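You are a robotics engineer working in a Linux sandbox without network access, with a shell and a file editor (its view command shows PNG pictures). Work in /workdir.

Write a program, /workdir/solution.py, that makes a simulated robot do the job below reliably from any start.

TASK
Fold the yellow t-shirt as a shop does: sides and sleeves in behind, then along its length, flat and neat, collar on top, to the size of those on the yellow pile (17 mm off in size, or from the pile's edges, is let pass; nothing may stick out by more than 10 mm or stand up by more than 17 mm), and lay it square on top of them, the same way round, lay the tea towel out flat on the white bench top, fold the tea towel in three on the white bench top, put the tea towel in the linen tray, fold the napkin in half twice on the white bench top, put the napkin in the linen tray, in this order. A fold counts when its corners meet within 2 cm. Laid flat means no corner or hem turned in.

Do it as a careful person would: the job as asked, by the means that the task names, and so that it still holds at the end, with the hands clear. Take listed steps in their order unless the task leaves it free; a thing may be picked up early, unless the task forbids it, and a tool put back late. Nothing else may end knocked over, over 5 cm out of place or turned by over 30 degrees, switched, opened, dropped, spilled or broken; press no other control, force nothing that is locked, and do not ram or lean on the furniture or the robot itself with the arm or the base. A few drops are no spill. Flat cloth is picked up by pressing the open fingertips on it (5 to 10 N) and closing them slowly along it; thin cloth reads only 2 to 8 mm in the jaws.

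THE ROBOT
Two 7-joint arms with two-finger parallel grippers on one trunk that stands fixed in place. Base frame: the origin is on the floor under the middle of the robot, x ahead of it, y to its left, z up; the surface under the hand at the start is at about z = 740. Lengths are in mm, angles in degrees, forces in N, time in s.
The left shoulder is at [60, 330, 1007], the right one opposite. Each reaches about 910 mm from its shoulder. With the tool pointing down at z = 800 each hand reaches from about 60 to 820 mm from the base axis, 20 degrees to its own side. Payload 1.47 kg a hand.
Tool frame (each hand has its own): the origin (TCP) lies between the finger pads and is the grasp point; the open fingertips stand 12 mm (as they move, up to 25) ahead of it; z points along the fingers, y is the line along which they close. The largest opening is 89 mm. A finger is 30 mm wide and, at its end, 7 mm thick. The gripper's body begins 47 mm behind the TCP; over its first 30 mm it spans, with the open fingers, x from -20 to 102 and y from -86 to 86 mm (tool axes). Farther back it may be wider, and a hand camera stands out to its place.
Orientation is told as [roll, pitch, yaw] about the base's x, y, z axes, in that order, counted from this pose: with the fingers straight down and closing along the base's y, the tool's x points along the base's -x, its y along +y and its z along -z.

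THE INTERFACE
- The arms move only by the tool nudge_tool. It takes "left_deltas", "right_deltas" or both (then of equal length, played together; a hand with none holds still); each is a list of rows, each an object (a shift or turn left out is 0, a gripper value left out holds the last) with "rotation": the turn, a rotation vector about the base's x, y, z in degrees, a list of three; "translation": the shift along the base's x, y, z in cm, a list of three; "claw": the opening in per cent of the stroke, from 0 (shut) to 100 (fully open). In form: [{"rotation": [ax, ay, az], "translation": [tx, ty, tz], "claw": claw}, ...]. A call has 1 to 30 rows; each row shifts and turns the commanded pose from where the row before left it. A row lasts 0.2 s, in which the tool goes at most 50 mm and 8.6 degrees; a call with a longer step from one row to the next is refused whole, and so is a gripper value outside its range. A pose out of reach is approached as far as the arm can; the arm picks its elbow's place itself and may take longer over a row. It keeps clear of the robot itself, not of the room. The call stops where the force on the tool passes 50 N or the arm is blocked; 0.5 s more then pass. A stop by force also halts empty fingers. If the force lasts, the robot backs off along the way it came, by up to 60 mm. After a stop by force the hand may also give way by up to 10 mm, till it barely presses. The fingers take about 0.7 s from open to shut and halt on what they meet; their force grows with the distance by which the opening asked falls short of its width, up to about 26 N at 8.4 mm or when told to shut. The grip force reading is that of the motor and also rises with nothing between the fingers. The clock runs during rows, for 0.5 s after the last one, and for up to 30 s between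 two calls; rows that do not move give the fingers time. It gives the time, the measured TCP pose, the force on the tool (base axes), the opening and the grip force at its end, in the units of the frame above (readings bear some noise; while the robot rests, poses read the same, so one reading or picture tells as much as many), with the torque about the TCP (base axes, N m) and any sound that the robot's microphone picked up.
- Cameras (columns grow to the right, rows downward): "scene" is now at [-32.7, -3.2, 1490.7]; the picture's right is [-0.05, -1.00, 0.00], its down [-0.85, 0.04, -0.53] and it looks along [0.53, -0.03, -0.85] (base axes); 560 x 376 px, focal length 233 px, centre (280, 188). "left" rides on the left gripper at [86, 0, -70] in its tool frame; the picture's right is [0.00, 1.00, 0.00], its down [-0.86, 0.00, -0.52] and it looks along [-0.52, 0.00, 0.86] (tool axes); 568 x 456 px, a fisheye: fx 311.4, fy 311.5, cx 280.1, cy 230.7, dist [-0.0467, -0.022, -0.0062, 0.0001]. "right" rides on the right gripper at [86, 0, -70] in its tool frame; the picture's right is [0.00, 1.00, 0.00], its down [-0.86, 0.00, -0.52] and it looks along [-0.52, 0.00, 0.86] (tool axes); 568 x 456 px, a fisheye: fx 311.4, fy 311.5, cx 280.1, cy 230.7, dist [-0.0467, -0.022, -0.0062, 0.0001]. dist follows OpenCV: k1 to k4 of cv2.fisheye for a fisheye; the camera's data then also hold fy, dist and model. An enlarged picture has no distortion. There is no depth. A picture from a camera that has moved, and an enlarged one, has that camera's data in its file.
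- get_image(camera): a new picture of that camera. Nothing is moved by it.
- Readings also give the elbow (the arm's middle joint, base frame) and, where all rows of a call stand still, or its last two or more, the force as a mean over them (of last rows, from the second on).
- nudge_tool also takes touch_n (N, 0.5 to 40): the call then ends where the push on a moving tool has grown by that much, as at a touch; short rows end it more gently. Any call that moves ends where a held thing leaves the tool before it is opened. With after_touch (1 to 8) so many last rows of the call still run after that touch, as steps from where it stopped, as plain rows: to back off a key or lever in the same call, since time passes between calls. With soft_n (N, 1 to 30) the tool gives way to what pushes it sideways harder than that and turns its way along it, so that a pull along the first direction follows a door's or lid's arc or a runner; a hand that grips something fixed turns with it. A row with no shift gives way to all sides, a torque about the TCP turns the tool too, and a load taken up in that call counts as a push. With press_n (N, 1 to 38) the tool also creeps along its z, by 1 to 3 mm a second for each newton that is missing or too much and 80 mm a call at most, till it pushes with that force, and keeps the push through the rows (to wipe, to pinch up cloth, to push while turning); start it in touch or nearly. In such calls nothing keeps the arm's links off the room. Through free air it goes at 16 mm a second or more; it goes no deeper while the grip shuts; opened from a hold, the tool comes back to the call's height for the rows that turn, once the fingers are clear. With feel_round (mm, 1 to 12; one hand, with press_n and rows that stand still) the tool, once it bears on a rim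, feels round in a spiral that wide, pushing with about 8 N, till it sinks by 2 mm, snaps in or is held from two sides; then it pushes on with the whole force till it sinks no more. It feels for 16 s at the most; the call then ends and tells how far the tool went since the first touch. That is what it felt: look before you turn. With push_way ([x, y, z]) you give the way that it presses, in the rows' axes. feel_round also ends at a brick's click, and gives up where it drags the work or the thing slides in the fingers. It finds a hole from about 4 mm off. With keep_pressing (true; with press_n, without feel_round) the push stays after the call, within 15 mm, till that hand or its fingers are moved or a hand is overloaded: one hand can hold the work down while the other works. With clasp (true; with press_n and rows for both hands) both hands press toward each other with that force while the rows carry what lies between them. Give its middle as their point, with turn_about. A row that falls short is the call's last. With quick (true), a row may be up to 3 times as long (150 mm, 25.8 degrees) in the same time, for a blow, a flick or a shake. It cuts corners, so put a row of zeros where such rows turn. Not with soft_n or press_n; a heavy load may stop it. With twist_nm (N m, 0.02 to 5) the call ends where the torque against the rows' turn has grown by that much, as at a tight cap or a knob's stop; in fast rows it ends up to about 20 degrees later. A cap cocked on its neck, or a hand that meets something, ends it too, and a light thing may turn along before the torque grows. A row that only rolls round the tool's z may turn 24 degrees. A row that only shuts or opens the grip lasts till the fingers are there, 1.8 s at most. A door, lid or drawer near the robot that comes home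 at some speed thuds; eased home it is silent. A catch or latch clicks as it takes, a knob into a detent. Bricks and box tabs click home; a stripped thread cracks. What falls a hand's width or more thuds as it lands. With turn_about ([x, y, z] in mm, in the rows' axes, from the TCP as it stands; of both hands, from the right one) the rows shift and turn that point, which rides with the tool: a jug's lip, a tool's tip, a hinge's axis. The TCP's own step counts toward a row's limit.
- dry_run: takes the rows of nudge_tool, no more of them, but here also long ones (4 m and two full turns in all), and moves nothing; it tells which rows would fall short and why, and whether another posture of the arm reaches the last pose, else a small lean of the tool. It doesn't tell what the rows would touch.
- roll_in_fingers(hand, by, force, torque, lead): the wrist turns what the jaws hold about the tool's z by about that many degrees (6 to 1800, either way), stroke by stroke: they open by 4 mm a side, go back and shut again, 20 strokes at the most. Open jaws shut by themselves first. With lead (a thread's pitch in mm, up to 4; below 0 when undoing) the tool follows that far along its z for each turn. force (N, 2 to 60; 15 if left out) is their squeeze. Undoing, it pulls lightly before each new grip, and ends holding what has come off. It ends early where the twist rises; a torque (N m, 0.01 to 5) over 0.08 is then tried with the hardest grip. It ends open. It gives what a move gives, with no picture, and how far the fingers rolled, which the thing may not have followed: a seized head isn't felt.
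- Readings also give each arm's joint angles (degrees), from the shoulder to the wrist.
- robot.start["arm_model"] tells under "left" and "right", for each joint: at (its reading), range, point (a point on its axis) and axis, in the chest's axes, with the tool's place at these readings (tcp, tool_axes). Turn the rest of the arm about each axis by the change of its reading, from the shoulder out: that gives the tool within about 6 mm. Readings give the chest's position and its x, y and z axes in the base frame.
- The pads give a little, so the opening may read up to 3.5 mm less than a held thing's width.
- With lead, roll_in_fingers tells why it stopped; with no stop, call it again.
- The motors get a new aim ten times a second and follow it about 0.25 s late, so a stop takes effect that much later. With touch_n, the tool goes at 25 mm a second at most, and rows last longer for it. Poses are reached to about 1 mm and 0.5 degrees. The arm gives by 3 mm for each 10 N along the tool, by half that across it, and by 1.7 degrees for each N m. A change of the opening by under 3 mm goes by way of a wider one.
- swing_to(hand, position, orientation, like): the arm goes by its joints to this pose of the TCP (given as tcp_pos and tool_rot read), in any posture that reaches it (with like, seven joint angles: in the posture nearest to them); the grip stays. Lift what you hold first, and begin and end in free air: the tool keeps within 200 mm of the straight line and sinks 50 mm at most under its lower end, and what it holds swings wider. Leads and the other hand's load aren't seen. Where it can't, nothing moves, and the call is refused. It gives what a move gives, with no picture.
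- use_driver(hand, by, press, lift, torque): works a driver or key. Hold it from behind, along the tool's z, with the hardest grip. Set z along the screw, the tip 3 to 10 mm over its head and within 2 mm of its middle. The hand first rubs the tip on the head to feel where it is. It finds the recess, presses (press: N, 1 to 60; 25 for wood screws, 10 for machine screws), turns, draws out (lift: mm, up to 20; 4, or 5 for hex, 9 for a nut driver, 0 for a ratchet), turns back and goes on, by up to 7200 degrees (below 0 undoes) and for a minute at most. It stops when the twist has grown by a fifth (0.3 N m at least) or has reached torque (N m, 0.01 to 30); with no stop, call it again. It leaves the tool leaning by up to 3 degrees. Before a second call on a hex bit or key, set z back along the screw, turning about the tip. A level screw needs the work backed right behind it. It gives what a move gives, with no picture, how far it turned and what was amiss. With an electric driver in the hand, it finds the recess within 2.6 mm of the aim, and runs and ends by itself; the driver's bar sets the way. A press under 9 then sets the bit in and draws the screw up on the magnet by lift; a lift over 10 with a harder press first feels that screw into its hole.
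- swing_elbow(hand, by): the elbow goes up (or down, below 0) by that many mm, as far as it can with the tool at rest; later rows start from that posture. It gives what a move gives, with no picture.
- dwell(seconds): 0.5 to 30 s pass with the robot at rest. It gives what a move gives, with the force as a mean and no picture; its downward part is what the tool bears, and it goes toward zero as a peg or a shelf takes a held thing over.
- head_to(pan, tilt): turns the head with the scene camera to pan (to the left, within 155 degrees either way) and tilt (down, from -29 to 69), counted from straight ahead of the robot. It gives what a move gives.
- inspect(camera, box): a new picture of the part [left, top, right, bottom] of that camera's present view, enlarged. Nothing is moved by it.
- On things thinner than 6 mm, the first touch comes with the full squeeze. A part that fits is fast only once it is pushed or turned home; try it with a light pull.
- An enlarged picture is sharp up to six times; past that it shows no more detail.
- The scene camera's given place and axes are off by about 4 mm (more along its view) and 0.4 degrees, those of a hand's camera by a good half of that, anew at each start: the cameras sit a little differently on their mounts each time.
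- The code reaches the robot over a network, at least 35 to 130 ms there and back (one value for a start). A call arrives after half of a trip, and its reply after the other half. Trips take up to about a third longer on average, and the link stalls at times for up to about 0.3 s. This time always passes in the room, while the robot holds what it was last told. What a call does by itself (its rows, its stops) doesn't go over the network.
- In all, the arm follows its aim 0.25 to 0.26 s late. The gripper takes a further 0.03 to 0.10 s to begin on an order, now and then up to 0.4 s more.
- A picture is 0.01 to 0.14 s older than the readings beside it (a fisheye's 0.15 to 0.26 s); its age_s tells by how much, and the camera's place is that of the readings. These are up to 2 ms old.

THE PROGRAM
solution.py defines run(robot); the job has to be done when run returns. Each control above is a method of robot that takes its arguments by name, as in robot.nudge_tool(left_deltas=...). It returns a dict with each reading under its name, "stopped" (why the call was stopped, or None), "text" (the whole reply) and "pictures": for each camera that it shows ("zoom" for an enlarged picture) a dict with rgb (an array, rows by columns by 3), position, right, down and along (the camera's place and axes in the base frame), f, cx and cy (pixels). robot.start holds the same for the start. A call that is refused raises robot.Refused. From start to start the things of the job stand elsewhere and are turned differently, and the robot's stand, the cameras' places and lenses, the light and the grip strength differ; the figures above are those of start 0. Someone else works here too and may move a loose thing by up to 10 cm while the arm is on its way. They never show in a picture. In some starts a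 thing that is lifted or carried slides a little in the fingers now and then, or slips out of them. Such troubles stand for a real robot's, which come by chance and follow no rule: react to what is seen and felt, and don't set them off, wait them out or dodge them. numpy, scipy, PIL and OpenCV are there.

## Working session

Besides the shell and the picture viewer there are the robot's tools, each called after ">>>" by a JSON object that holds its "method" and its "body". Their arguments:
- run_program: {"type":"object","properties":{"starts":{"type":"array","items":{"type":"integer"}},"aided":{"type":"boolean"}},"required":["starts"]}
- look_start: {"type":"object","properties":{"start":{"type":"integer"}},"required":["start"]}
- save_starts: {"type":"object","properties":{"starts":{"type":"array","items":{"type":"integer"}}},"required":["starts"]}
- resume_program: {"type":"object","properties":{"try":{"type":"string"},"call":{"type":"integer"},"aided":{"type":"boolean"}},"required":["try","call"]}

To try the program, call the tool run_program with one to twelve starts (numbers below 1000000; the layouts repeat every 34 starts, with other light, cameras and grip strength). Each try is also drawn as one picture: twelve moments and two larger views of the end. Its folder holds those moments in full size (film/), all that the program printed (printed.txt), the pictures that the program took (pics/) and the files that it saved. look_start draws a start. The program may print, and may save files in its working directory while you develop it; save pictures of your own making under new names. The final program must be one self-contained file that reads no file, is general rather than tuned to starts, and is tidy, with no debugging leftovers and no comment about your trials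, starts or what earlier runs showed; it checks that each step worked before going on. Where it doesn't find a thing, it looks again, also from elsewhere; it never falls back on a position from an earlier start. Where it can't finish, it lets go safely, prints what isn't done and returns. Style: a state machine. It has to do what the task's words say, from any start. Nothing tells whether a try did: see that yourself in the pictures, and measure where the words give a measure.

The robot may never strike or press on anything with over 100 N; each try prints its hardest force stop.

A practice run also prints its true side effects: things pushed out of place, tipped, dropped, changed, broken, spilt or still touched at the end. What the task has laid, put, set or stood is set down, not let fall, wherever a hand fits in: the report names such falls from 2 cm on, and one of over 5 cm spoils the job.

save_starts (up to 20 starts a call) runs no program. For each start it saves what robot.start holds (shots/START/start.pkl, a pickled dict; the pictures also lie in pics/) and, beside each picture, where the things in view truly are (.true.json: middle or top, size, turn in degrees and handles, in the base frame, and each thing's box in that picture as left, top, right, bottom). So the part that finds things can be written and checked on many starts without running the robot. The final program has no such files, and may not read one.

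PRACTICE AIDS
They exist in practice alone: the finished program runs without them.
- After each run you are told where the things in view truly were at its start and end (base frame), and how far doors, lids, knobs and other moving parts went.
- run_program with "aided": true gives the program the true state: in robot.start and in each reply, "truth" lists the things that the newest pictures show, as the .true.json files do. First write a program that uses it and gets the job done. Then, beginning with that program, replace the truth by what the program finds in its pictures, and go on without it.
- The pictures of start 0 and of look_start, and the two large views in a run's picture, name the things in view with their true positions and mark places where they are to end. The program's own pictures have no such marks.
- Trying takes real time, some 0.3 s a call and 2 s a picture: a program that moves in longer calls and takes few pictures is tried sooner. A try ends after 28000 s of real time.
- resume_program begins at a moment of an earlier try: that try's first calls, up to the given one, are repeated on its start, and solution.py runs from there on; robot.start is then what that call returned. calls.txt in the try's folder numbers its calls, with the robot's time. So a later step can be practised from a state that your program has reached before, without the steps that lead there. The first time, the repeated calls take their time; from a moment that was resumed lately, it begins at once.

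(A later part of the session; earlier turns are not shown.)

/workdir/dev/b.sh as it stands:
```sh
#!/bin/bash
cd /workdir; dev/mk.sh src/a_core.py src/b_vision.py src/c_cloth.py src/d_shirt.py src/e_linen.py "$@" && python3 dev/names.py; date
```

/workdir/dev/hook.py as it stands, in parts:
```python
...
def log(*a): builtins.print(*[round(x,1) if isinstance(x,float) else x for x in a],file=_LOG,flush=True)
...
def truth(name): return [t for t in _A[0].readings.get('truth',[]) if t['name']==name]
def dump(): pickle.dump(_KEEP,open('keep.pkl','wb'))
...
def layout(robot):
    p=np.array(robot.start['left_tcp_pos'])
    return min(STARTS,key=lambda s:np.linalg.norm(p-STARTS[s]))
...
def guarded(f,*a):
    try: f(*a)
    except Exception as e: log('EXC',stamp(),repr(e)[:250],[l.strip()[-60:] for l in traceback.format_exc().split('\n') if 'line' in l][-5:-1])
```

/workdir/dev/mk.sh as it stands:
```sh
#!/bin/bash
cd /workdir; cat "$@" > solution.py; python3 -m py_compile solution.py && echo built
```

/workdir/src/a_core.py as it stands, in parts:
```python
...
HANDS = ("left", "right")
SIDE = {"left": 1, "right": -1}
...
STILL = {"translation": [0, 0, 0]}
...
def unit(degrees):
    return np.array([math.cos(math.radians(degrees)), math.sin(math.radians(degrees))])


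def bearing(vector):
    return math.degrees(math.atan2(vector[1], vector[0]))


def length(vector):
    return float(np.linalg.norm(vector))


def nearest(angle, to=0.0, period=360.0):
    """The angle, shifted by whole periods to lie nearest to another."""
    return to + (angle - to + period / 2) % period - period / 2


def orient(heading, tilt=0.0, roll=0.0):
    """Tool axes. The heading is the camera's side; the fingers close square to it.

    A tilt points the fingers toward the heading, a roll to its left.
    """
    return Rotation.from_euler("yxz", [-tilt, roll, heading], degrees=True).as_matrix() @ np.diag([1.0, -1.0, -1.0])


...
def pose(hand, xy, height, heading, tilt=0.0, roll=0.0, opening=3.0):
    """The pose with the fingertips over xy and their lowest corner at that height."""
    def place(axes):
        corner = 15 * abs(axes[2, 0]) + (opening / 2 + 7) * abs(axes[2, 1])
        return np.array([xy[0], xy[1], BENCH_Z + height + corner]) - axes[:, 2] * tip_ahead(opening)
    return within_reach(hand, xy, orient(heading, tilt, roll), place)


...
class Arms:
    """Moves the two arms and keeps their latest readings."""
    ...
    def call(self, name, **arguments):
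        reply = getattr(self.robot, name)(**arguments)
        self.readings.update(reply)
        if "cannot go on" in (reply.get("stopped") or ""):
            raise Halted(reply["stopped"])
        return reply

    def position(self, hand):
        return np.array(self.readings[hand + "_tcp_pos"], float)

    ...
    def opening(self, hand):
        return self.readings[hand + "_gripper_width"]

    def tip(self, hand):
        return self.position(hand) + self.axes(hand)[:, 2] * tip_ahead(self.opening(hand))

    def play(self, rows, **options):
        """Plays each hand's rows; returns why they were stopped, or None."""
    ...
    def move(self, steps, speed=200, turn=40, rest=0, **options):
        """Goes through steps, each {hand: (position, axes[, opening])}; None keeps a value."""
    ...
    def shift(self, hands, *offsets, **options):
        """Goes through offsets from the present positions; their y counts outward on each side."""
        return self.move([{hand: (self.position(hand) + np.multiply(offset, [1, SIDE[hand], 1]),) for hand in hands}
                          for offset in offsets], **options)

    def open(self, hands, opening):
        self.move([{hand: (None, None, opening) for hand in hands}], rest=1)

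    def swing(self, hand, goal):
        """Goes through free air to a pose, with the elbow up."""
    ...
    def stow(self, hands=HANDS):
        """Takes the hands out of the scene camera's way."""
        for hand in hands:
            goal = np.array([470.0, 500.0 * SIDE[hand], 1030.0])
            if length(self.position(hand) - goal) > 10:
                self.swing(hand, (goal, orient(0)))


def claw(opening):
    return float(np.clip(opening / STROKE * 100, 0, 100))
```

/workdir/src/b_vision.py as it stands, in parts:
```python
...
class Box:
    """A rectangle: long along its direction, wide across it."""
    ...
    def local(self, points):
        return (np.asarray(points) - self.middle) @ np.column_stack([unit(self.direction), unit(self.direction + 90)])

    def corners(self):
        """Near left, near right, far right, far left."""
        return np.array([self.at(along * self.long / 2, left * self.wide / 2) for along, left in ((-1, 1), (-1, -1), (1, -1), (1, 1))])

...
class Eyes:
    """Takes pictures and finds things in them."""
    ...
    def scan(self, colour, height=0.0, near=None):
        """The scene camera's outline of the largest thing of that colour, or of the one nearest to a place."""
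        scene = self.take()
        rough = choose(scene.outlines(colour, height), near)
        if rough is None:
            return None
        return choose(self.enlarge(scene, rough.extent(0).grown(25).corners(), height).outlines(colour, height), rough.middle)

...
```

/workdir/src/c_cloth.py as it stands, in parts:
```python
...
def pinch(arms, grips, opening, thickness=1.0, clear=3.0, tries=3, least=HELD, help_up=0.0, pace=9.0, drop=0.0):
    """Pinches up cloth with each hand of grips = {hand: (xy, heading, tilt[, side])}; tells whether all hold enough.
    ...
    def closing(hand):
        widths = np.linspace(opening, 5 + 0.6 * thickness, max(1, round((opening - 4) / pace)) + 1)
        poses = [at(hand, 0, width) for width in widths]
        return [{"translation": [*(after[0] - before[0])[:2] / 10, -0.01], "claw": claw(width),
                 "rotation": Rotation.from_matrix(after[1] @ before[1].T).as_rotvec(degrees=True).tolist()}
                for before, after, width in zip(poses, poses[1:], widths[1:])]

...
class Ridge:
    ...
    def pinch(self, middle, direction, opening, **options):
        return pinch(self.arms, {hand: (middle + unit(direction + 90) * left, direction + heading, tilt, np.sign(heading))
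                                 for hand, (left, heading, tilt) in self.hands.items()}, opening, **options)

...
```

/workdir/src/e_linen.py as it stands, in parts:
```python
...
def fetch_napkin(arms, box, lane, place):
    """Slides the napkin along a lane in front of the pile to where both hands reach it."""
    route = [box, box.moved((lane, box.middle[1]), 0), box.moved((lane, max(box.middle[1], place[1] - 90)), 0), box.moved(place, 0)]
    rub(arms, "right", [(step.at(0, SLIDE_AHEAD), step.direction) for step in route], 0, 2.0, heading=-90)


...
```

```bash
cd /workdir; cat > dev/nb.py <<'E'
STS=[0,2,3,5,8,10,11,12,15,17,26,29]
PILES={15:[772,-306,-62], 17:[755,-325,-59], 0: [632.0, -317.0, -88.0], 2: [754.0, -271.0, -101.0], 3: [645.0, -354.0, -90.0], 4: [828.0, -337.0, -99.0], 5: [794.0, -233.0, -95.0], 8: [650.0, -355.0, -87.0], 12: [730.0, -322.0, -56.0], 19: [711.0, -428.0, -86.0], 29: [653.0, -318.0, -84.0], 1: [771, -314, -68], 6: [810, -400, -81], 7: [639, -357, -81], 9: [766, -290, -113], 11: [692, -431, -92], 31: [881, -225, -85], 10: [709, -313, -80], 26: [696, -411, -75]}
def D(c,i,j): return round(length(c[i]-c[j]))
def spread(c): return max(D(c,i,j) for i in range(4) for j in range(4))
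def I(x): return np.round(x).astype(int).tolist()
def nap(arms,look=True):
    for cam in ('scene','right','left'):
        if look: arms.call('get_image',camera=cam)
        t=truth('napkin')
        if t: break
        look=True
    t=t[0]; return np.array(t['own_corners'])[:,:2],int(t['top_z']-740)
def sides(c): return [D(c,j,(j+1)%4) for j in range(4)]
def napbox(c):
    d=np.mean([nearest(bearing(c[(j+1)%4]-c[j]),0,90) for j in range(4)]); return Box(c.mean(0),d,270,270)
def prepare(arms):
    """dump the shirt, slide the napkin to the work place (truth)"""
    arms.call('head_to',pan=0,tilt=58); arms.call('get_image',camera='scene')
    s=truth('yellow t-shirt')[0]; c=s['centre']; front=s['own_corners'][0][0]-30
    arms.stow(['left'])
    pinch(arms,{'right':(np.array([c[0]+20,c[1]]),0,0)},40,thickness=3)
    arms.move([{'right':([c[0],c[1],1100],)},{'right':([760,-560,1080],orient(0,40))},{'right':([840,-660,850],)}],speed=240); arms.open(['right'],60)
    arms.move([{'right':([640,-480,1000],orient(0))}],speed=240)
    p=PILES[layout(arms.robot)]; p=Box(p[:2],p[2]+90,229,189)
    c,_=nap(arms); x=max(front+160,400); fetch_napkin(arms,napbox(c),float(np.clip(p.corners()[:,0].min()-155,front+140,x)),np.array([x,-50.]))
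    return front
E
cat > dev/e2.py <<'E'
B=dict(op=72,pace=9,tilt=0,inset=22,f=6.5,skew=0,drag=0,end=5.6,f2=2.5)
V=[{},dict(op=86),dict(pace=22),dict(tilt=25,inset=50),dict(op=56,pace=14,drag=36),dict(f=9.5),dict(inset=10),dict(skew=35,inset=36,op=60),dict(inset=45),dict(op=56,tilt=25,inset=50),dict(op=72,pace=16,drag=30),dict(skew=-35,inset=36,op=60)]
def restore(arms,c):
    b=napbox(c); l=b.local(c)
    for s in (-1,1):
        pair=sorted([c[j] for j in range(4) if l[j,0]*s>0],key=lambda p:-p[1]); u=(pair[0]-pair[1])/length(pair[0]-pair[1]); lack=270-length(pair[0]-pair[1])
        if lack<8: continue
        at=lambda out,z:{h:(*pose(h,pair[i]+SIDE[h]*u*(out-13)-s*unit(b.direction)*20,z,b.direction,0,0,4),4) for i,h in enumerate(HANDS)}
        if s<0 or arms.tip('left')[1]-arms.tip('right')[1]<100: arms.shift(HANDS,(0,90,20),speed=240)
        arms.move([at(0,30)],rest=1,speed=240); arms.move([at(0,2)],rest=1)
        arms.play({h:[STILL]*4+[{"translation":[*(SIDE[h]*u*(lack/2+4)/50),0]}]*5+[STILL] for h in HANDS},press_n=3)
        arms.shift(HANDS,(0,0,30))
def job(arms):
    i=STS.index(layout(arms.robot)); prepare(arms)
    for k in range(4):
        n=(i+3*k+(k>1))%12; v=dict(B,**V[n]); op=v['op']; c,t0=nap(arms); b=napbox(c); l=b.local(c); half=np.abs(l[:,0]).mean()-v['inset']
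        at=lambda z:{h:(*pose(h,b.at(-SIDE[h]*half),z,b.direction+v['skew'],v['tilt'],0,op),op) for h in HANDS}
        if k==0:
            for h,g in list(at(70).items())[::-1]: arms.swing(h,g)
        else: arms.move([{h:(g[0]+[0,SIDE[h]*110,0],g[1],op) for h,g in at(40).items()}],speed=240)
        arms.move([at(25)],rest=2); arms.move([at(4)],speed=130,rest=2)
        widths=np.linspace(op,v['end'],max(1,round((op-v['end'])/v['pace']))+1)[1:]; creep={"translation":[0,0,-0.01]}
        d=v['drag']*(1 if b.middle[0]<470 else -1)/10
        rows=[STILL]*7+([{"translation":[d/2,0,0]}] if d else [])+[{"translation":[d,0,-0.01],"claw":claw(w)} for w in widths]+[creep]
        arms.play({h:rows for h in HANDS},press_n=v['f']); w0=[arms.opening(h) for h in HANDS]; _,t1=nap(arms)
        arms.play({h:[STILL,{"claw":0},STILL] for h in HANDS},press_n=2.4); w=[arms.opening(h) for h in HANDS]; TAG[0]=f'p{k}'; c2,t2=nap(arms)
        arms.move([{h:(arms.position(h)+[0,0,4],None,22) for h in HANDS}],rest=1); arms.shift(HANDS,(0,0,40))
        log('V',n,'k',k,'pre',t0,min(sides(c)),'w',w0,w,'tops',t1,t2,'min',min(sides(c2)))
        if k==0:
            arms.shift(HANDS,(0,170,60),speed=240); TAG[0]='sq'; e=Eyes(arms); e.scan('pink'); arms.shift(HANDS,(0,-170,-60),speed=240)
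        if k<3: restore(arms,nap(arms)[0])
        if k==0:
            arms.shift(HANDS,(0,100,60),speed=240); TAG[0]='re'; e.scan('pink')
def run(robot): guarded(job,Arms(robot)); dump()
E
dev/b.sh dev/hook.py dev/nb.py dev/e2.py
```

```text
built
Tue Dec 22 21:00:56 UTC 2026
```

>>> {"method": "run_program", "body": {"starts": [0,2,3,5,8,10,11,12,15,17,26,29], "aided": true}}

```text
start 0: the program ran to its end; ended at 173 s after 96 calls; force stops 1, the hardest at 54 N; side effects: none; picture: runs/029_start0/film.png
truly, at the start (base frame, mm): yellow t-shirt middle [456.0, 120.0, 742.0], its own corners (two of the hem, then the upper outer ends) [[225.0, 287.0, 742.0], [225.0, -46.0, 742.0], [571.0, -132.0, 743.0], [571.0, 372.0, 743.0]], the middle of its top edge [659.0, 120.0, 742.0], 100% lying open; tea towel middle [357.0, 483.0, 758.0], its own corners [[300.0, 550.0, 741.0], [388.0, 618.0, 752.0], [407.0, 367.0, 741.0], [280.0, 355.0, 741.0]], 28% lying open; white bench top top [565.0, 120.0, 740.0], turned 90.0 degrees; tray top [602.0, 702.0, 745.0], turned -95.0 degrees; napkin middle [387.0, -344.0, 740.0], its own corners [[219.0, -254.0, 740.0], [298.0, -513.0, 740.0], [555.0, -432.0, 740.0], [478.0, -177.0, 740.0]], 100% lying open; linen tray middle [602.0, 702.0, 755.0], turned -95.0 degrees; folded yellow t-shirt middle [632.0, -317.0, 771.0], turned -88.0 degrees; folded yellow t-shirt middle [637.0, -310.0, 750.0], turned -91.0 degrees
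truly, at the end (base frame, mm): yellow t-shirt middle [849.0, -621.0, 773.0], its own corners (two of the hem, then the upper outer ends) [[762.0, -577.0, 741.0], [768.0, -636.0, 741.0], [854.0, -646.0, 741.0], [835.0, -558.0, 741.0]], the middle of its top edge [875.0, -545.0, 789.0], 18% lying open; tea towel middle [357.0, 483.0, 758.0], its own corners [[300.0, 550.0, 741.0], [388.0, 618.0, 752.0], [407.0, 367.0, 741.0], [280.0, 355.0, 741.0]], 28% lying open; white bench top top [565.0, 120.0, 740.0], turned 90.0 degrees; tray top [602.0, 702.0, 745.0], turned -95.0 degrees; napkin middle [473.0, -80.0, 743.0], its own corners [[426.0, 52.0, 740.0], [386.0, -182.0, 740.0], [584.0, -92.0, 740.0], [557.0, -84.0, 760.0]], 31% lying open; folded yellow t-shirt middle [643.0, -318.0, 750.0], turned -89.0 degrees; folded yellow t-shirt middle [638.0, -324.0, 771.0], turned -86.0 degrees

start 2: the program ran to its end; ended at 169 s after 92 calls; force stops 1, the hardest at 59 N; side effects: none; picture: runs/029_start2/film.png
truly, at the start (base frame, mm): yellow t-shirt middle [456.0, 70.0, 742.0], its own corners (two of the hem, then the upper outer ends) [[224.0, 237.0, 742.0], [225.0, -96.0, 742.0], [571.0, -182.0, 743.0], [571.0, 323.0, 743.0]], the middle of its top edge [659.0, 70.0, 742.0], 100% lying open; tea towel middle [357.0, 433.0, 758.0], its own corners [[300.0, 500.0, 741.0], [387.0, 568.0, 752.0], [407.0, 317.0, 741.0], [280.0, 305.0, 741.0]], 28% lying open; white bench top top [565.0, 70.0, 740.0], turned 90.0 degrees; tray top [704.0, 574.0, 745.0], turned -97.0 degrees; napkin middle [363.0, -372.0, 740.0], its own corners [[196.0, -280.0, 740.0], [271.0, -539.0, 740.0], [530.0, -464.0, 740.0], [455.0, -205.0, 740.0]], 100%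 lying open; linen tray middle [704.0, 574.0, 755.0], turned -97.0 degrees; folded yellow t-shirt middle [754.0, -271.0, 771.0], turned -101.0 degrees; folded yellow t-shirt middle [761.0, -266.0, 750.0], turned -104.0 degrees
truly, at the end (base frame, mm): yellow t-shirt middle [840.0, -623.0, 774.0], its own corners (two of the hem, then the upper outer ends) [[766.0, -588.0, 742.0], [769.0, -632.0, 741.0], [821.0, -644.0, 741.0], [840.0, -569.0, 741.0]], the middle of its top edge [913.0, -588.0, 752.0], 17% lying open; tea towel middle [357.0, 433.0, 758.0], its own corners [[300.0, 500.0, 741.0], [387.0, 568.0, 752.0], [407.0, 317.0, 741.0], [280.0, 305.0, 741.0]], 28% lying open; white bench top top [565.0, 70.0, 740.0], turned 90.0 degrees; tray top [704.0, 574.0, 745.0], turned -97.0 degrees; napkin middle [470.0, -110.0, 740.0], its own corners [[408.0, 23.0, 740.0], [411.0, -225.0, 740.0], [553.0, -184.0, 740.0], [560.0, -58.0, 740.0]], 32% lying open; folded yellow t-shirt middle [754.0, -271.0, 771.0], turned -101.0 degrees; folded yellow t-shirt middle [761.0, -266.0, 750.0], turned -104.0 degrees

start 3: the program ran to its end; ended at 151 s after 92 calls; force stops 1, the hardest at 55 N; side effects: none; picture: runs/029_start3/film.png
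truly, at the start (base frame, mm): yellow t-shirt middle [456.0, 20.0, 742.0], its own corners (two of the hem, then the upper outer ends) [[224.0, 187.0, 742.0], [225.0, -146.0, 742.0], [571.0, -232.0, 743.0], [571.0, 273.0, 743.0]], the middle of its top edge [659.0, 20.0, 742.0], 100% lying open; tea towel middle [357.0, 383.0, 758.0], its own corners [[300.0, 450.0, 741.0], [387.0, 518.0, 752.0], [407.0, 267.0, 741.0], [280.0, 255.0, 741.0]], 28% lying open; white bench top top [565.0, 20.0, 740.0], turned 90.0 degrees; tray top [746.0, 478.0, 745.0], turned 84.0 degrees; napkin middle [367.0, -411.0, 740.0], its own corners [[239.0, -269.0, 740.0], [226.0, -539.0, 740.0], [495.0, -552.0, 740.0], [509.0, -283.0, 740.0]], 100% lying open; folded yellow t-shirt middle [645.0, -354.0, 771.0], turned -90.0 degrees; folded yellow t-shirt middle [651.0, -348.0, 750.0], turned -93.0 degrees
truly, at the end (base frame, mm): yellow t-shirt middle [839.0, -625.0, 770.0], its own corners (two of the hem, then the upper outer ends) [[759.0, -594.0, 742.0], [773.0, -648.0, 741.0], [823.0, -634.0, 741.0], [863.0, -527.0, 741.0]], the middle of its top edge [872.0, -681.0, 744.0], 20% lying open; tea towel middle [357.0, 383.0, 758.0], its own corners [[300.0, 450.0, 741.0], [387.0, 518.0, 752.0], [407.0, 267.0, 741.0], [280.0, 255.0, 741.0]], 28% lying open; white bench top top [565.0, 20.0, 740.0], turned 90.0 degrees; napkin middle [340.0, -68.0, 741.0], its own corners [[233.0, 34.0, 740.0], [311.0, -200.0, 740.0], [453.0, -92.0, 740.0], [437.0, 2.0, 740.0]], 39% lying open; folded yellow t-shirt middle [645.0, -354.0, 771.0], turned -90.0 degrees; folded yellow t-shirt middle [651.0, -348.0, 750.0], turned -93.0 degrees

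start 5: the program ran to its end; ended at 176 s after 96 calls; force stops 0; side effects: none; picture: runs/029_start5/film.png
truly, at the start (base frame, mm): yellow t-shirt middle [456.0, 20.0, 742.0], its own corners (two of the hem, then the upper outer ends) [[224.0, 187.0, 742.0], [225.0, -146.0, 742.0], [571.0, -232.0, 743.0], [571.0, 273.0, 743.0]], the middle of its top edge [659.0, 20.0, 742.0], 100% lying open; tea towel middle [357.0, 383.0, 758.0], its own corners [[300.0, 450.0, 741.0], [387.0, 518.0, 752.0], [407.0, 267.0, 741.0], [280.0, 255.0, 741.0]], 28% lying open; white bench top top [565.0, 20.0, 740.0], turned 90.0 degrees; tray top [640.0, 499.0, 745.0], turned 96.0 degrees; napkin middle [375.0, -413.0, 740.0], its own corners [[243.0, -275.0, 740.0], [238.0, -545.0, 740.0], [508.0, -550.0, 740.0], [513.0, -280.0, 740.0]], 100% lying open; linen tray middle [640.0, 499.0, 755.0], turned 96.0 degrees; folded yellow t-shirt middle [794.0, -233.0, 771.0], turned -95.0 degrees
truly, at the end (base frame, mm): yellow t-shirt middle [840.0, -626.0, 769.0], its own corners (two of the hem, then the upper outer ends) [[764.0, -584.0, 742.0], [762.0, -638.0, 741.0], [814.0, -635.0, 741.0], [815.0, -552.0, 741.0]], the middle of its top edge [902.0, -702.0, 746.0], 20% lying open; tea towel middle [357.0, 383.0, 758.0], its own corners [[300.0, 450.0, 741.0], [387.0, 518.0, 752.0], [407.0, 267.0, 741.0], [280.0, 255.0, 741.0]], 28% lying open; white bench top top [565.0, 20.0, 740.0], turned 90.0 degrees; tray top [640.0, 499.0, 745.0], turned 96.0 degrees; napkin middle [467.0, -61.0, 743.0], its own corners [[385.0, 39.0, 740.0], [391.0, -164.0, 740.0], [584.0, -81.0, 742.0], [583.0, -55.0, 740.0]], 32% lying open; folded yellow t-shirt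 middle [794.0, -233.0, 771.0], turned -95.0 degrees; folded yellow t-shirt middle [800.0, -227.0, 750.0], turned -98.0 degrees

start 8: the program ran to its end; ended at 153 s after 92 calls; force stops 1, the hardest at 50 N; side effects: none; picture: runs/029_start8/film.png
truly, at the start (base frame, mm): yellow t-shirt middle [456.0, 20.0, 742.0], its own corners (two of the hem, then the upper outer ends) [[225.0, 187.0, 742.0], [225.0, -146.0, 742.0], [571.0, -232.0, 743.0], [571.0, 272.0, 743.0]], the middle of its top edge [659.0, 20.0, 742.0], 100% lying open; tea towel middle [357.0, 383.0, 758.0], its own corners [[300.0, 450.0, 741.0], [388.0, 518.0, 752.0], [407.0, 267.0, 741.0], [280.0, 255.0, 741.0]], 28% lying open; white bench top top [565.0, 20.0, 740.0], turned 90.0 degrees; tray top [697.0, 553.0, 745.0], turned 104.0 degrees; napkin middle [368.0, -408.0, 740.0], its own corners [[250.0, -258.0, 740.0], [218.0, -526.0, 740.0], [486.0, -558.0, 740.0], [518.0, -290.0, 740.0]], 100% lying open; folded yellow t-shirt middle [650.0, -355.0, 771.0], turned -87.0 degrees; folded yellow t-shirt middle [656.0, -348.0, 750.0], turned -89.0 degrees
truly, at the end (base frame, mm): yellow t-shirt middle [842.0, -628.0, 769.0], its own corners (two of the hem, then the upper outer ends) [[781.0, -561.0, 742.0], [781.0, -606.0, 742.0], [808.0, -643.0, 741.0], [823.0, -522.0, 741.0]], the middle of its top edge [880.0, -705.0, 742.0], 19% lying open; tea towel middle [357.0, 383.0, 758.0], its own corners [[300.0, 450.0, 741.0], [388.0, 518.0, 752.0], [407.0, 267.0, 741.0], [280.0, 255.0, 741.0]], 28% lying open; white bench top top [565.0, 20.0, 740.0], turned 90.0 degrees; tray top [697.0, 553.0, 745.0], turned 104.0 degrees; napkin middle [565.0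, -34.0, 740.0], its own corners [[508.0, 92.0, 740.0], [503.0, -158.0, 740.0], [646.0, -110.0, 740.0], [662.0, 53.0, 740.0]], 37% lying open; folded yellow t-shirt middle [656.0, -348.0, 750.0], turned -89.0 degrees; folded yellow t-shirt middle [650.0, -355.0, 771.0], turned -87.0 degrees

start 10: the program ran to its end; ended at 174 s after 96 calls; force stops 0; side effects: none; picture: runs/029_start10/film.png
truly, at the start (base frame, mm): yellow t-shirt middle [456.0, 70.0, 742.0], its own corners (two of the hem, then the upper outer ends) [[224.0, 237.0, 742.0], [225.0, -96.0, 742.0], [571.0, -182.0, 743.0], [571.0, 323.0, 743.0]], the middle of its top edge [659.0, 70.0, 742.0], 100% lying open; tea towel middle [357.0, 433.0, 758.0], its own corners [[300.0, 500.0, 741.0], [387.0, 568.0, 752.0], [407.0, 317.0, 741.0], [280.0, 305.0, 741.0]], 28% lying open; white bench top top [565.0, 70.0, 740.0], turned 90.0 degrees; tray top [679.0, 525.0, 745.0], turned -21.0 degrees; napkin middle [334.0, -362.0, 740.0], its own corners [[187.0, -241.0, 740.0], [213.0, -509.0, 740.0], [482.0, -483.0, 740.0], [455.0, -214.0, 740.0]], 100% lying open; linen tray middle [679.0, 525.0, 755.0], turned -21.0 degrees
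truly, at the end (base frame, mm): yellow t-shirt middle [840.0, -629.0, 769.0], its own corners (two of the hem, then the upper outer ends) [[763.0, -580.0, 742.0], [760.0, -629.0, 741.0], [810.0, -652.0, 741.0], [834.0, -553.0, 741.0]], the middle of its top edge [949.0, -622.0, 749.0], 20% lying open; tea towel middle [357.0, 433.0, 758.0], its own corners [[300.0, 500.0, 741.0], [387.0, 568.0, 752.0], [407.0, 317.0, 741.0], [280.0, 305.0, 741.0]], 28% lying open; white bench top top [565.0, 70.0, 740.0], turned 90.0 degrees; tray top [679.0, 525.0, 745.0], turned -21.0 degrees; napkin middle [332.0, -70.0, 743.0], its own corners [[270.0, 69.0, 740.0], [268.0, -188.0, 740.0], [441.0, -109.0, 755.0], [443.0, -54.0, 740.0]], 37% lying open; folded yellow t-shirt middle [709.0, -313.0, 771.0], turned -80.0 degrees; folded yellow t-shirt middle [713.0, -306.0, 750.0], turned -82.0 degrees

start 11: the program ran to its end; ended at 168 s after 96 calls; force stops 0; side effects: none; picture: runs/029_start11/film.png
truly, at the start (base frame, mm): yellow t-shirt middle [456.0, -30.0, 742.0], its own corners (two of the hem, then the upper outer ends) [[225.0, 137.0, 742.0], [225.0, -196.0, 742.0], [571.0, -282.0, 743.0], [571.0, 222.0, 743.0]], the middle of its top edge [659.0, -30.0, 742.0], 100% lying open; tea towel middle [357.0, 333.0, 758.0], its own corners [[300.0, 400.0, 741.0], [388.0, 468.0, 752.0], [407.0, 217.0, 741.0], [280.0, 205.0, 741.0]], 28% lying open; white bench top top [565.0, -30.0, 740.0], turned 90.0 degrees; tray top [565.0, 643.0, 745.0], turned -8.0 degrees; napkin middle [386.0, -473.0, 740.0], its own corners [[256.0, -333.0, 740.0], [246.0, -603.0, 740.0], [516.0, -613.0, 740.0], [526.0, -343.0, 740.0]], 100% lying open
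truly, at the end (base frame, mm): yellow t-shirt middle [837.0, -631.0, 770.0], its own corners (two of the hem, then the upper outer ends) [[772.0, -550.0, 742.0], [764.0, -605.0, 741.0], [794.0, -645.0, 741.0], [834.0, -547.0, 741.0]], the middle of its top edge [867.0, -577.0, 764.0], 20% lying open; tea towel middle [357.0, 333.0, 758.0], its own corners [[300.0, 400.0, 741.0], [388.0, 468.0, 752.0], [407.0, 217.0, 741.0], [280.0, 205.0, 741.0]], 28% lying open; white bench top top [565.0, -30.0, 740.0], turned 90.0 degrees; tray top [565.0, 643.0, 745.0], turned -8.0 degrees; napkin middle [566.0, -42.0, 743.0], its own corners [[464.0, 41.0, 740.0], [479.0, -141.0, 748.0], [633.0, -152.0, 740.0], [610.0, 69.0, 740.0]], 38% lying open; folded yellow t-shirt middle [698.0, -425.0, 750.0], turned -95.0 degrees; folded yellow t-shirt middle [692.0, -431.0, 771.0], turned -92.0 degrees

start 12: the program ran to its end; ended at 150 s after 96 calls; force stops 0; side effects: none; picture: runs/029_start12/film.png
truly, at the start (base frame, mm): yellow t-shirt middle [456.0, 70.0, 742.0], its own corners (two of the hem, then the upper outer ends) [[224.0, 237.0, 742.0], [225.0, -96.0, 742.0], [571.0, -182.0, 743.0], [571.0, 323.0, 743.0]], the middle of its top edge [659.0, 70.0, 742.0], 100% lying open; tea towel middle [357.0, 433.0, 758.0], its own corners [[300.0, 500.0, 741.0], [387.0, 568.0, 752.0], [407.0, 317.0, 741.0], [280.0, 305.0, 741.0]], 28% lying open; white bench top top [565.0, 70.0, 740.0], turned 90.0 degrees; tray top [727.0, 635.0, 745.0], turned -5.0 degrees; napkin middle [365.0, -383.0, 740.0], its own corners [[220.0, -259.0, 740.0], [241.0, -528.0, 740.0], [510.0, -507.0, 740.0], [489.0, -238.0, 740.0]], 100% lying open; folded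 yellow t-shirt middle [730.0, -322.0, 771.0], turned -56.0 degrees; linen tray middle [727.0, 635.0, 755.0], turned -5.0 degrees; folded yellow t-shirt middle [731.0, -314.0, 750.0], turned -59.0 degrees
truly, at the end (base frame, mm): yellow t-shirt middle [846.0, -639.0, 769.0], its own corners (two of the hem, then the upper outer ends) [[759.0, -595.0, 742.0], [762.0, -659.0, 742.0], [841.0, -650.0, 741.0], [823.0, -590.0, 741.0]], the middle of its top edge [906.0, -655.0, 742.0], 20% lying open; tea towel middle [357.0, 433.0, 758.0], its own corners [[300.0, 500.0, 741.0], [387.0, 568.0, 752.0], [407.0, 317.0, 741.0], [280.0, 305.0, 741.0]], 28% lying open; white bench top top [565.0, 70.0, 740.0], turned 90.0 degrees; napkin middle [544.0, -32.0, 742.0], its own corners [[473.0, 59.0, 740.0], [473.0, -135.0, 740.0], [619.0, -116.0, 740.0], [603.0, 75.0, 740.0]], 31% lying open; folded yellow t-shirt middle [731.0, -314.0, 750.0], turned -59.0 degrees; folded yellow t-shirt middle [730.0, -322.0, 771.0], turned -56.0 degrees

start 15: the program ran to its end; ended at 174 s after 96 calls; force stops 1, the hardest at 51 N; side effects: none; picture: runs/029_start15/film.png
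truly, at the start (base frame, mm): yellow t-shirt middle [456.0, 20.0, 742.0], its own corners (two of the hem, then the upper outer ends) [[225.0, 187.0, 742.0], [225.0, -146.0, 742.0], [571.0, -232.0, 743.0], [571.0, 272.0, 743.0]], the middle of its top edge [659.0, 20.0, 742.0], 100% lying open; tea towel middle [357.0, 383.0, 758.0], its own corners [[300.0, 450.0, 741.0], [388.0, 518.0, 752.0], [407.0, 267.0, 741.0], [280.0, 255.0, 741.0]], 28% lying open; white bench top top [565.0, 20.0, 740.0], turned 90.0 degrees; tray top [649.0, 594.0, 745.0], turned -178.0 degrees; napkin middle [399.0, -421.0, 740.0], its own corners [[250.0, -301.0, 740.0], [279.0, -570.0, 740.0], [548.0, -541.0, 740.0], [519.0, -272.0, 740.0]], 100% lying open; linen tray middle [649.0, 594.0, 755.0], turned -178.0 degrees
truly, at the end (base frame, mm): yellow t-shirt middle [831.0, -640.0, 769.0], its own corners (two of the hem, then the upper outer ends) [[775.0, -578.0, 742.0], [739.0, -641.0, 741.0], [825.0, -661.0, 741.0], [814.0, -556.0, 741.0]], the middle of its top edge [850.0, -592.0, 761.0], 20% lying open; tea towel middle [357.0, 383.0, 758.0], its own corners [[300.0, 450.0, 741.0], [388.0, 518.0, 752.0], [407.0, 267.0, 741.0], [280.0, 255.0, 741.0]], 28% lying open; white bench top top [565.0, 20.0, 740.0], turned 90.0 degrees; tray top [649.0, 594.0, 745.0], turned -178.0 degrees; napkin middle [400.0, -24.0, 743.0], its own corners [[284.0, 52.0, 740.0], [372.0, -135.0, 740.0], [489.0, -108.0, 740.0], [464.0, 67.0, 740.0]], 32% lying open; folded yellow t-shirt middle [774.0, -298.0, 750.0], turned -65.0 degrees; folded yellow t-shirt middle [772.0, -306.0, 771.0], turned -62.0 degrees

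start 17: the program ran to its end; ended at 157 s after 96 calls; force stops 0; side effects: ew napkin is still touched; picture: runs/029_start17/film.png
truly, at the start (base frame, mm): yellow t-shirt middle [456.0, 20.0, 742.0], its own corners (two of the hem, then the upper outer ends) [[225.0, 187.0, 742.0], [225.0, -146.0, 742.0], [571.0, -232.0, 743.0], [571.0, 272.0, 743.0]], the middle of its top edge [659.0, 20.0, 742.0], 100% lying open; tea towel middle [357.0, 383.0, 758.0], its own corners [[300.0, 450.0, 741.0], [388.0, 518.0, 752.0], [407.0, 267.0, 741.0], [280.0, 255.0, 741.0]], 28% lying open; white bench top top [565.0, 20.0, 740.0], turned 90.0 degrees; tray top [673.0, 612.0, 745.0], turned -136.0 degrees; napkin middle [384.0, -412.0, 740.0], its own corners [[242.0, -284.0, 740.0], [256.0, -554.0, 740.0], [526.0, -540.0, 740.0], [512.0, -270.0, 740.0]], 100% lying open; linen tray middle [673.0, 612.0, 755.0], turned -136.0 degrees
truly, at the end (base frame, mm): yellow t-shirt middle [839.0, -634.0, 765.0], its own corners (two of the hem, then the upper outer ends) [[750.0, -585.0, 742.0], [761.0, -641.0, 741.0], [815.0, -638.0, 741.0], [844.0, -535.0, 741.0]], the middle of its top edge [885.0, -703.0, 751.0], 23% lying open; tea towel middle [357.0, 383.0, 758.0], its own corners [[300.0, 450.0, 741.0], [388.0, 518.0, 752.0], [407.0, 267.0, 741.0], [280.0, 255.0, 741.0]], 28% lying open; white bench top top [565.0, 20.0, 740.0], turned 90.0 degrees; tray top [673.0, 612.0, 745.0], turned -136.0 degrees; napkin middle [499.0, -98.0, 742.0], its own corners [[463.0, 39.0, 740.0], [391.0, -193.0, 740.0], [592.0, -157.0, 740.0], [608.0, -88.0, 740.0]], 38% lying open; folded yellow t-shirt middle [756.0, -316.0, 750.0], turned -61.0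 degrees; folded yellow t-shirt middle [755.0, -325.0, 771.0], turned -59.0 degrees

start 26: the program ran to its end; ended at 161 s after 96 calls; force stops 0; side effects: none; picture: runs/029_start26/film.png
truly, at the start (base frame, mm): yellow t-shirt middle [506.0, 20.0, 742.0], its own corners (two of the hem, then the upper outer ends) [[274.0, 187.0, 742.0], [275.0, -146.0, 742.0], [621.0, -232.0, 743.0], [621.0, 273.0, 743.0]], the middle of its top edge [709.0, 20.0, 742.0], 100% lying open; tea towel middle [407.0, 383.0, 758.0], its own corners [[350.0, 450.0, 741.0], [437.0, 518.0, 752.0], [457.0, 267.0, 741.0], [330.0, 255.0, 741.0]], 28% lying open; white bench top top [615.0, 20.0, 740.0], turned 90.0 degrees; tray top [775.0, 597.0, 745.0], turned -149.0 degrees; napkin middle [414.0, -415.0, 740.0], its own corners [[288.0, -271.0, 740.0], [271.0, -541.0, 740.0], [540.0, -558.0, 740.0], [558.0, -289.0, 740.0]], 100% lying open
truly, at the end (base frame, mm): yellow t-shirt middle [825.0, -620.0, 771.0], its own corners (two of the hem, then the upper outer ends) [[753.0, -562.0, 741.0], [760.0, -612.0, 741.0], [810.0, -650.0, 741.0], [825.0, -536.0, 741.0]], the middle of its top edge [857.0, -556.0, 788.0], 18% lying open; tea towel middle [407.0, 383.0, 758.0], its own corners [[350.0, 450.0, 741.0], [437.0, 518.0, 752.0], [457.0, 267.0, 741.0], [330.0, 255.0, 741.0]], 28% lying open; white bench top top [615.0, 20.0, 740.0], turned 90.0 degrees; tray top [775.0, 597.0, 745.0], turned -149.0 degrees; napkin middle [468.0, -60.0, 744.0], its own corners [[409.0, 77.0, 740.0], [408.0, -186.0, 740.0], [576.0, -76.0, 740.0], [563.0, -30.0, 740.0]], 37% lying open; folded yellow t-shirt middle [700.0, -404.0, 750.0], turned -78.0 degrees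; folded yellow t-shirt middle [696.0, -411.0, 771.0], turned -75.0 degrees

start 29: the program ran to its end; ended at 156 s after 96 calls; force stops 0; side effects: none; picture: runs/029_start29/film.png
truly, at the start (base frame, mm): yellow t-shirt middle [456.0, 70.0, 742.0], its own corners (two of the hem, then the upper outer ends) [[225.0, 237.0, 742.0], [225.0, -96.0, 742.0], [571.0, -182.0, 743.0], [571.0, 322.0, 743.0]], the middle of its top edge [659.0, 70.0, 742.0], 100% lying open; tea towel middle [357.0, 433.0, 758.0], its own corners [[300.0, 500.0, 741.0], [388.0, 568.0, 752.0], [407.0, 317.0, 741.0], [280.0, 305.0, 741.0]], 28% lying open; white bench top top [565.0, 70.0, 740.0], turned 90.0 degrees; tray top [774.0, 616.0, 745.0], turned -75.0 degrees; napkin middle [385.0, -369.0, 740.0], its own corners [[231.0, -256.0, 740.0], [272.0, -523.0, 740.0], [539.0, -482.0, 740.0], [498.0, -215.0, 740.0]], 100% lying open; folded yellow t-shirt middle [653.0, -318.0, 771.0], turned -84.0 degrees; folded yellow t-shirt middle [658.0, -311.0, 750.0], turned -87.0 degrees; linen tray middle [774.0, 616.0, 755.0], turned -75.0 degrees
truly, at the end (base frame, mm): yellow t-shirt middle [837.0, -624.0, 774.0], its own corners (two of the hem, then the upper outer ends) [[763.0, -572.0, 742.0], [762.0, -627.0, 742.0], [808.0, -664.0, 741.0], [833.0, -561.0, 741.0]], the middle of its top edge [876.0, -585.0, 764.0], 16% lying open; tea towel middle [357.0, 433.0, 758.0], its own corners [[300.0, 500.0, 741.0], [388.0, 568.0, 752.0], [407.0, 317.0, 741.0], [280.0, 305.0, 741.0]], 28% lying open; white bench top top [565.0, 70.0, 740.0], turned 90.0 degrees; napkin middle [404.0, -65.0, 742.0], its own corners [[313.0, 27.0, 740.0], [339.0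, -170.0, 747.0], [523.0, -163.0, 740.0], [427.0, 58.0, 740.0]], 39% lying open; folded yellow t-shirt middle [653.0, -318.0, 771.0], turned -84.0 degrees; folded yellow t-shirt middle [658.0, -311.0, 750.0], turned -87.0 degrees
```

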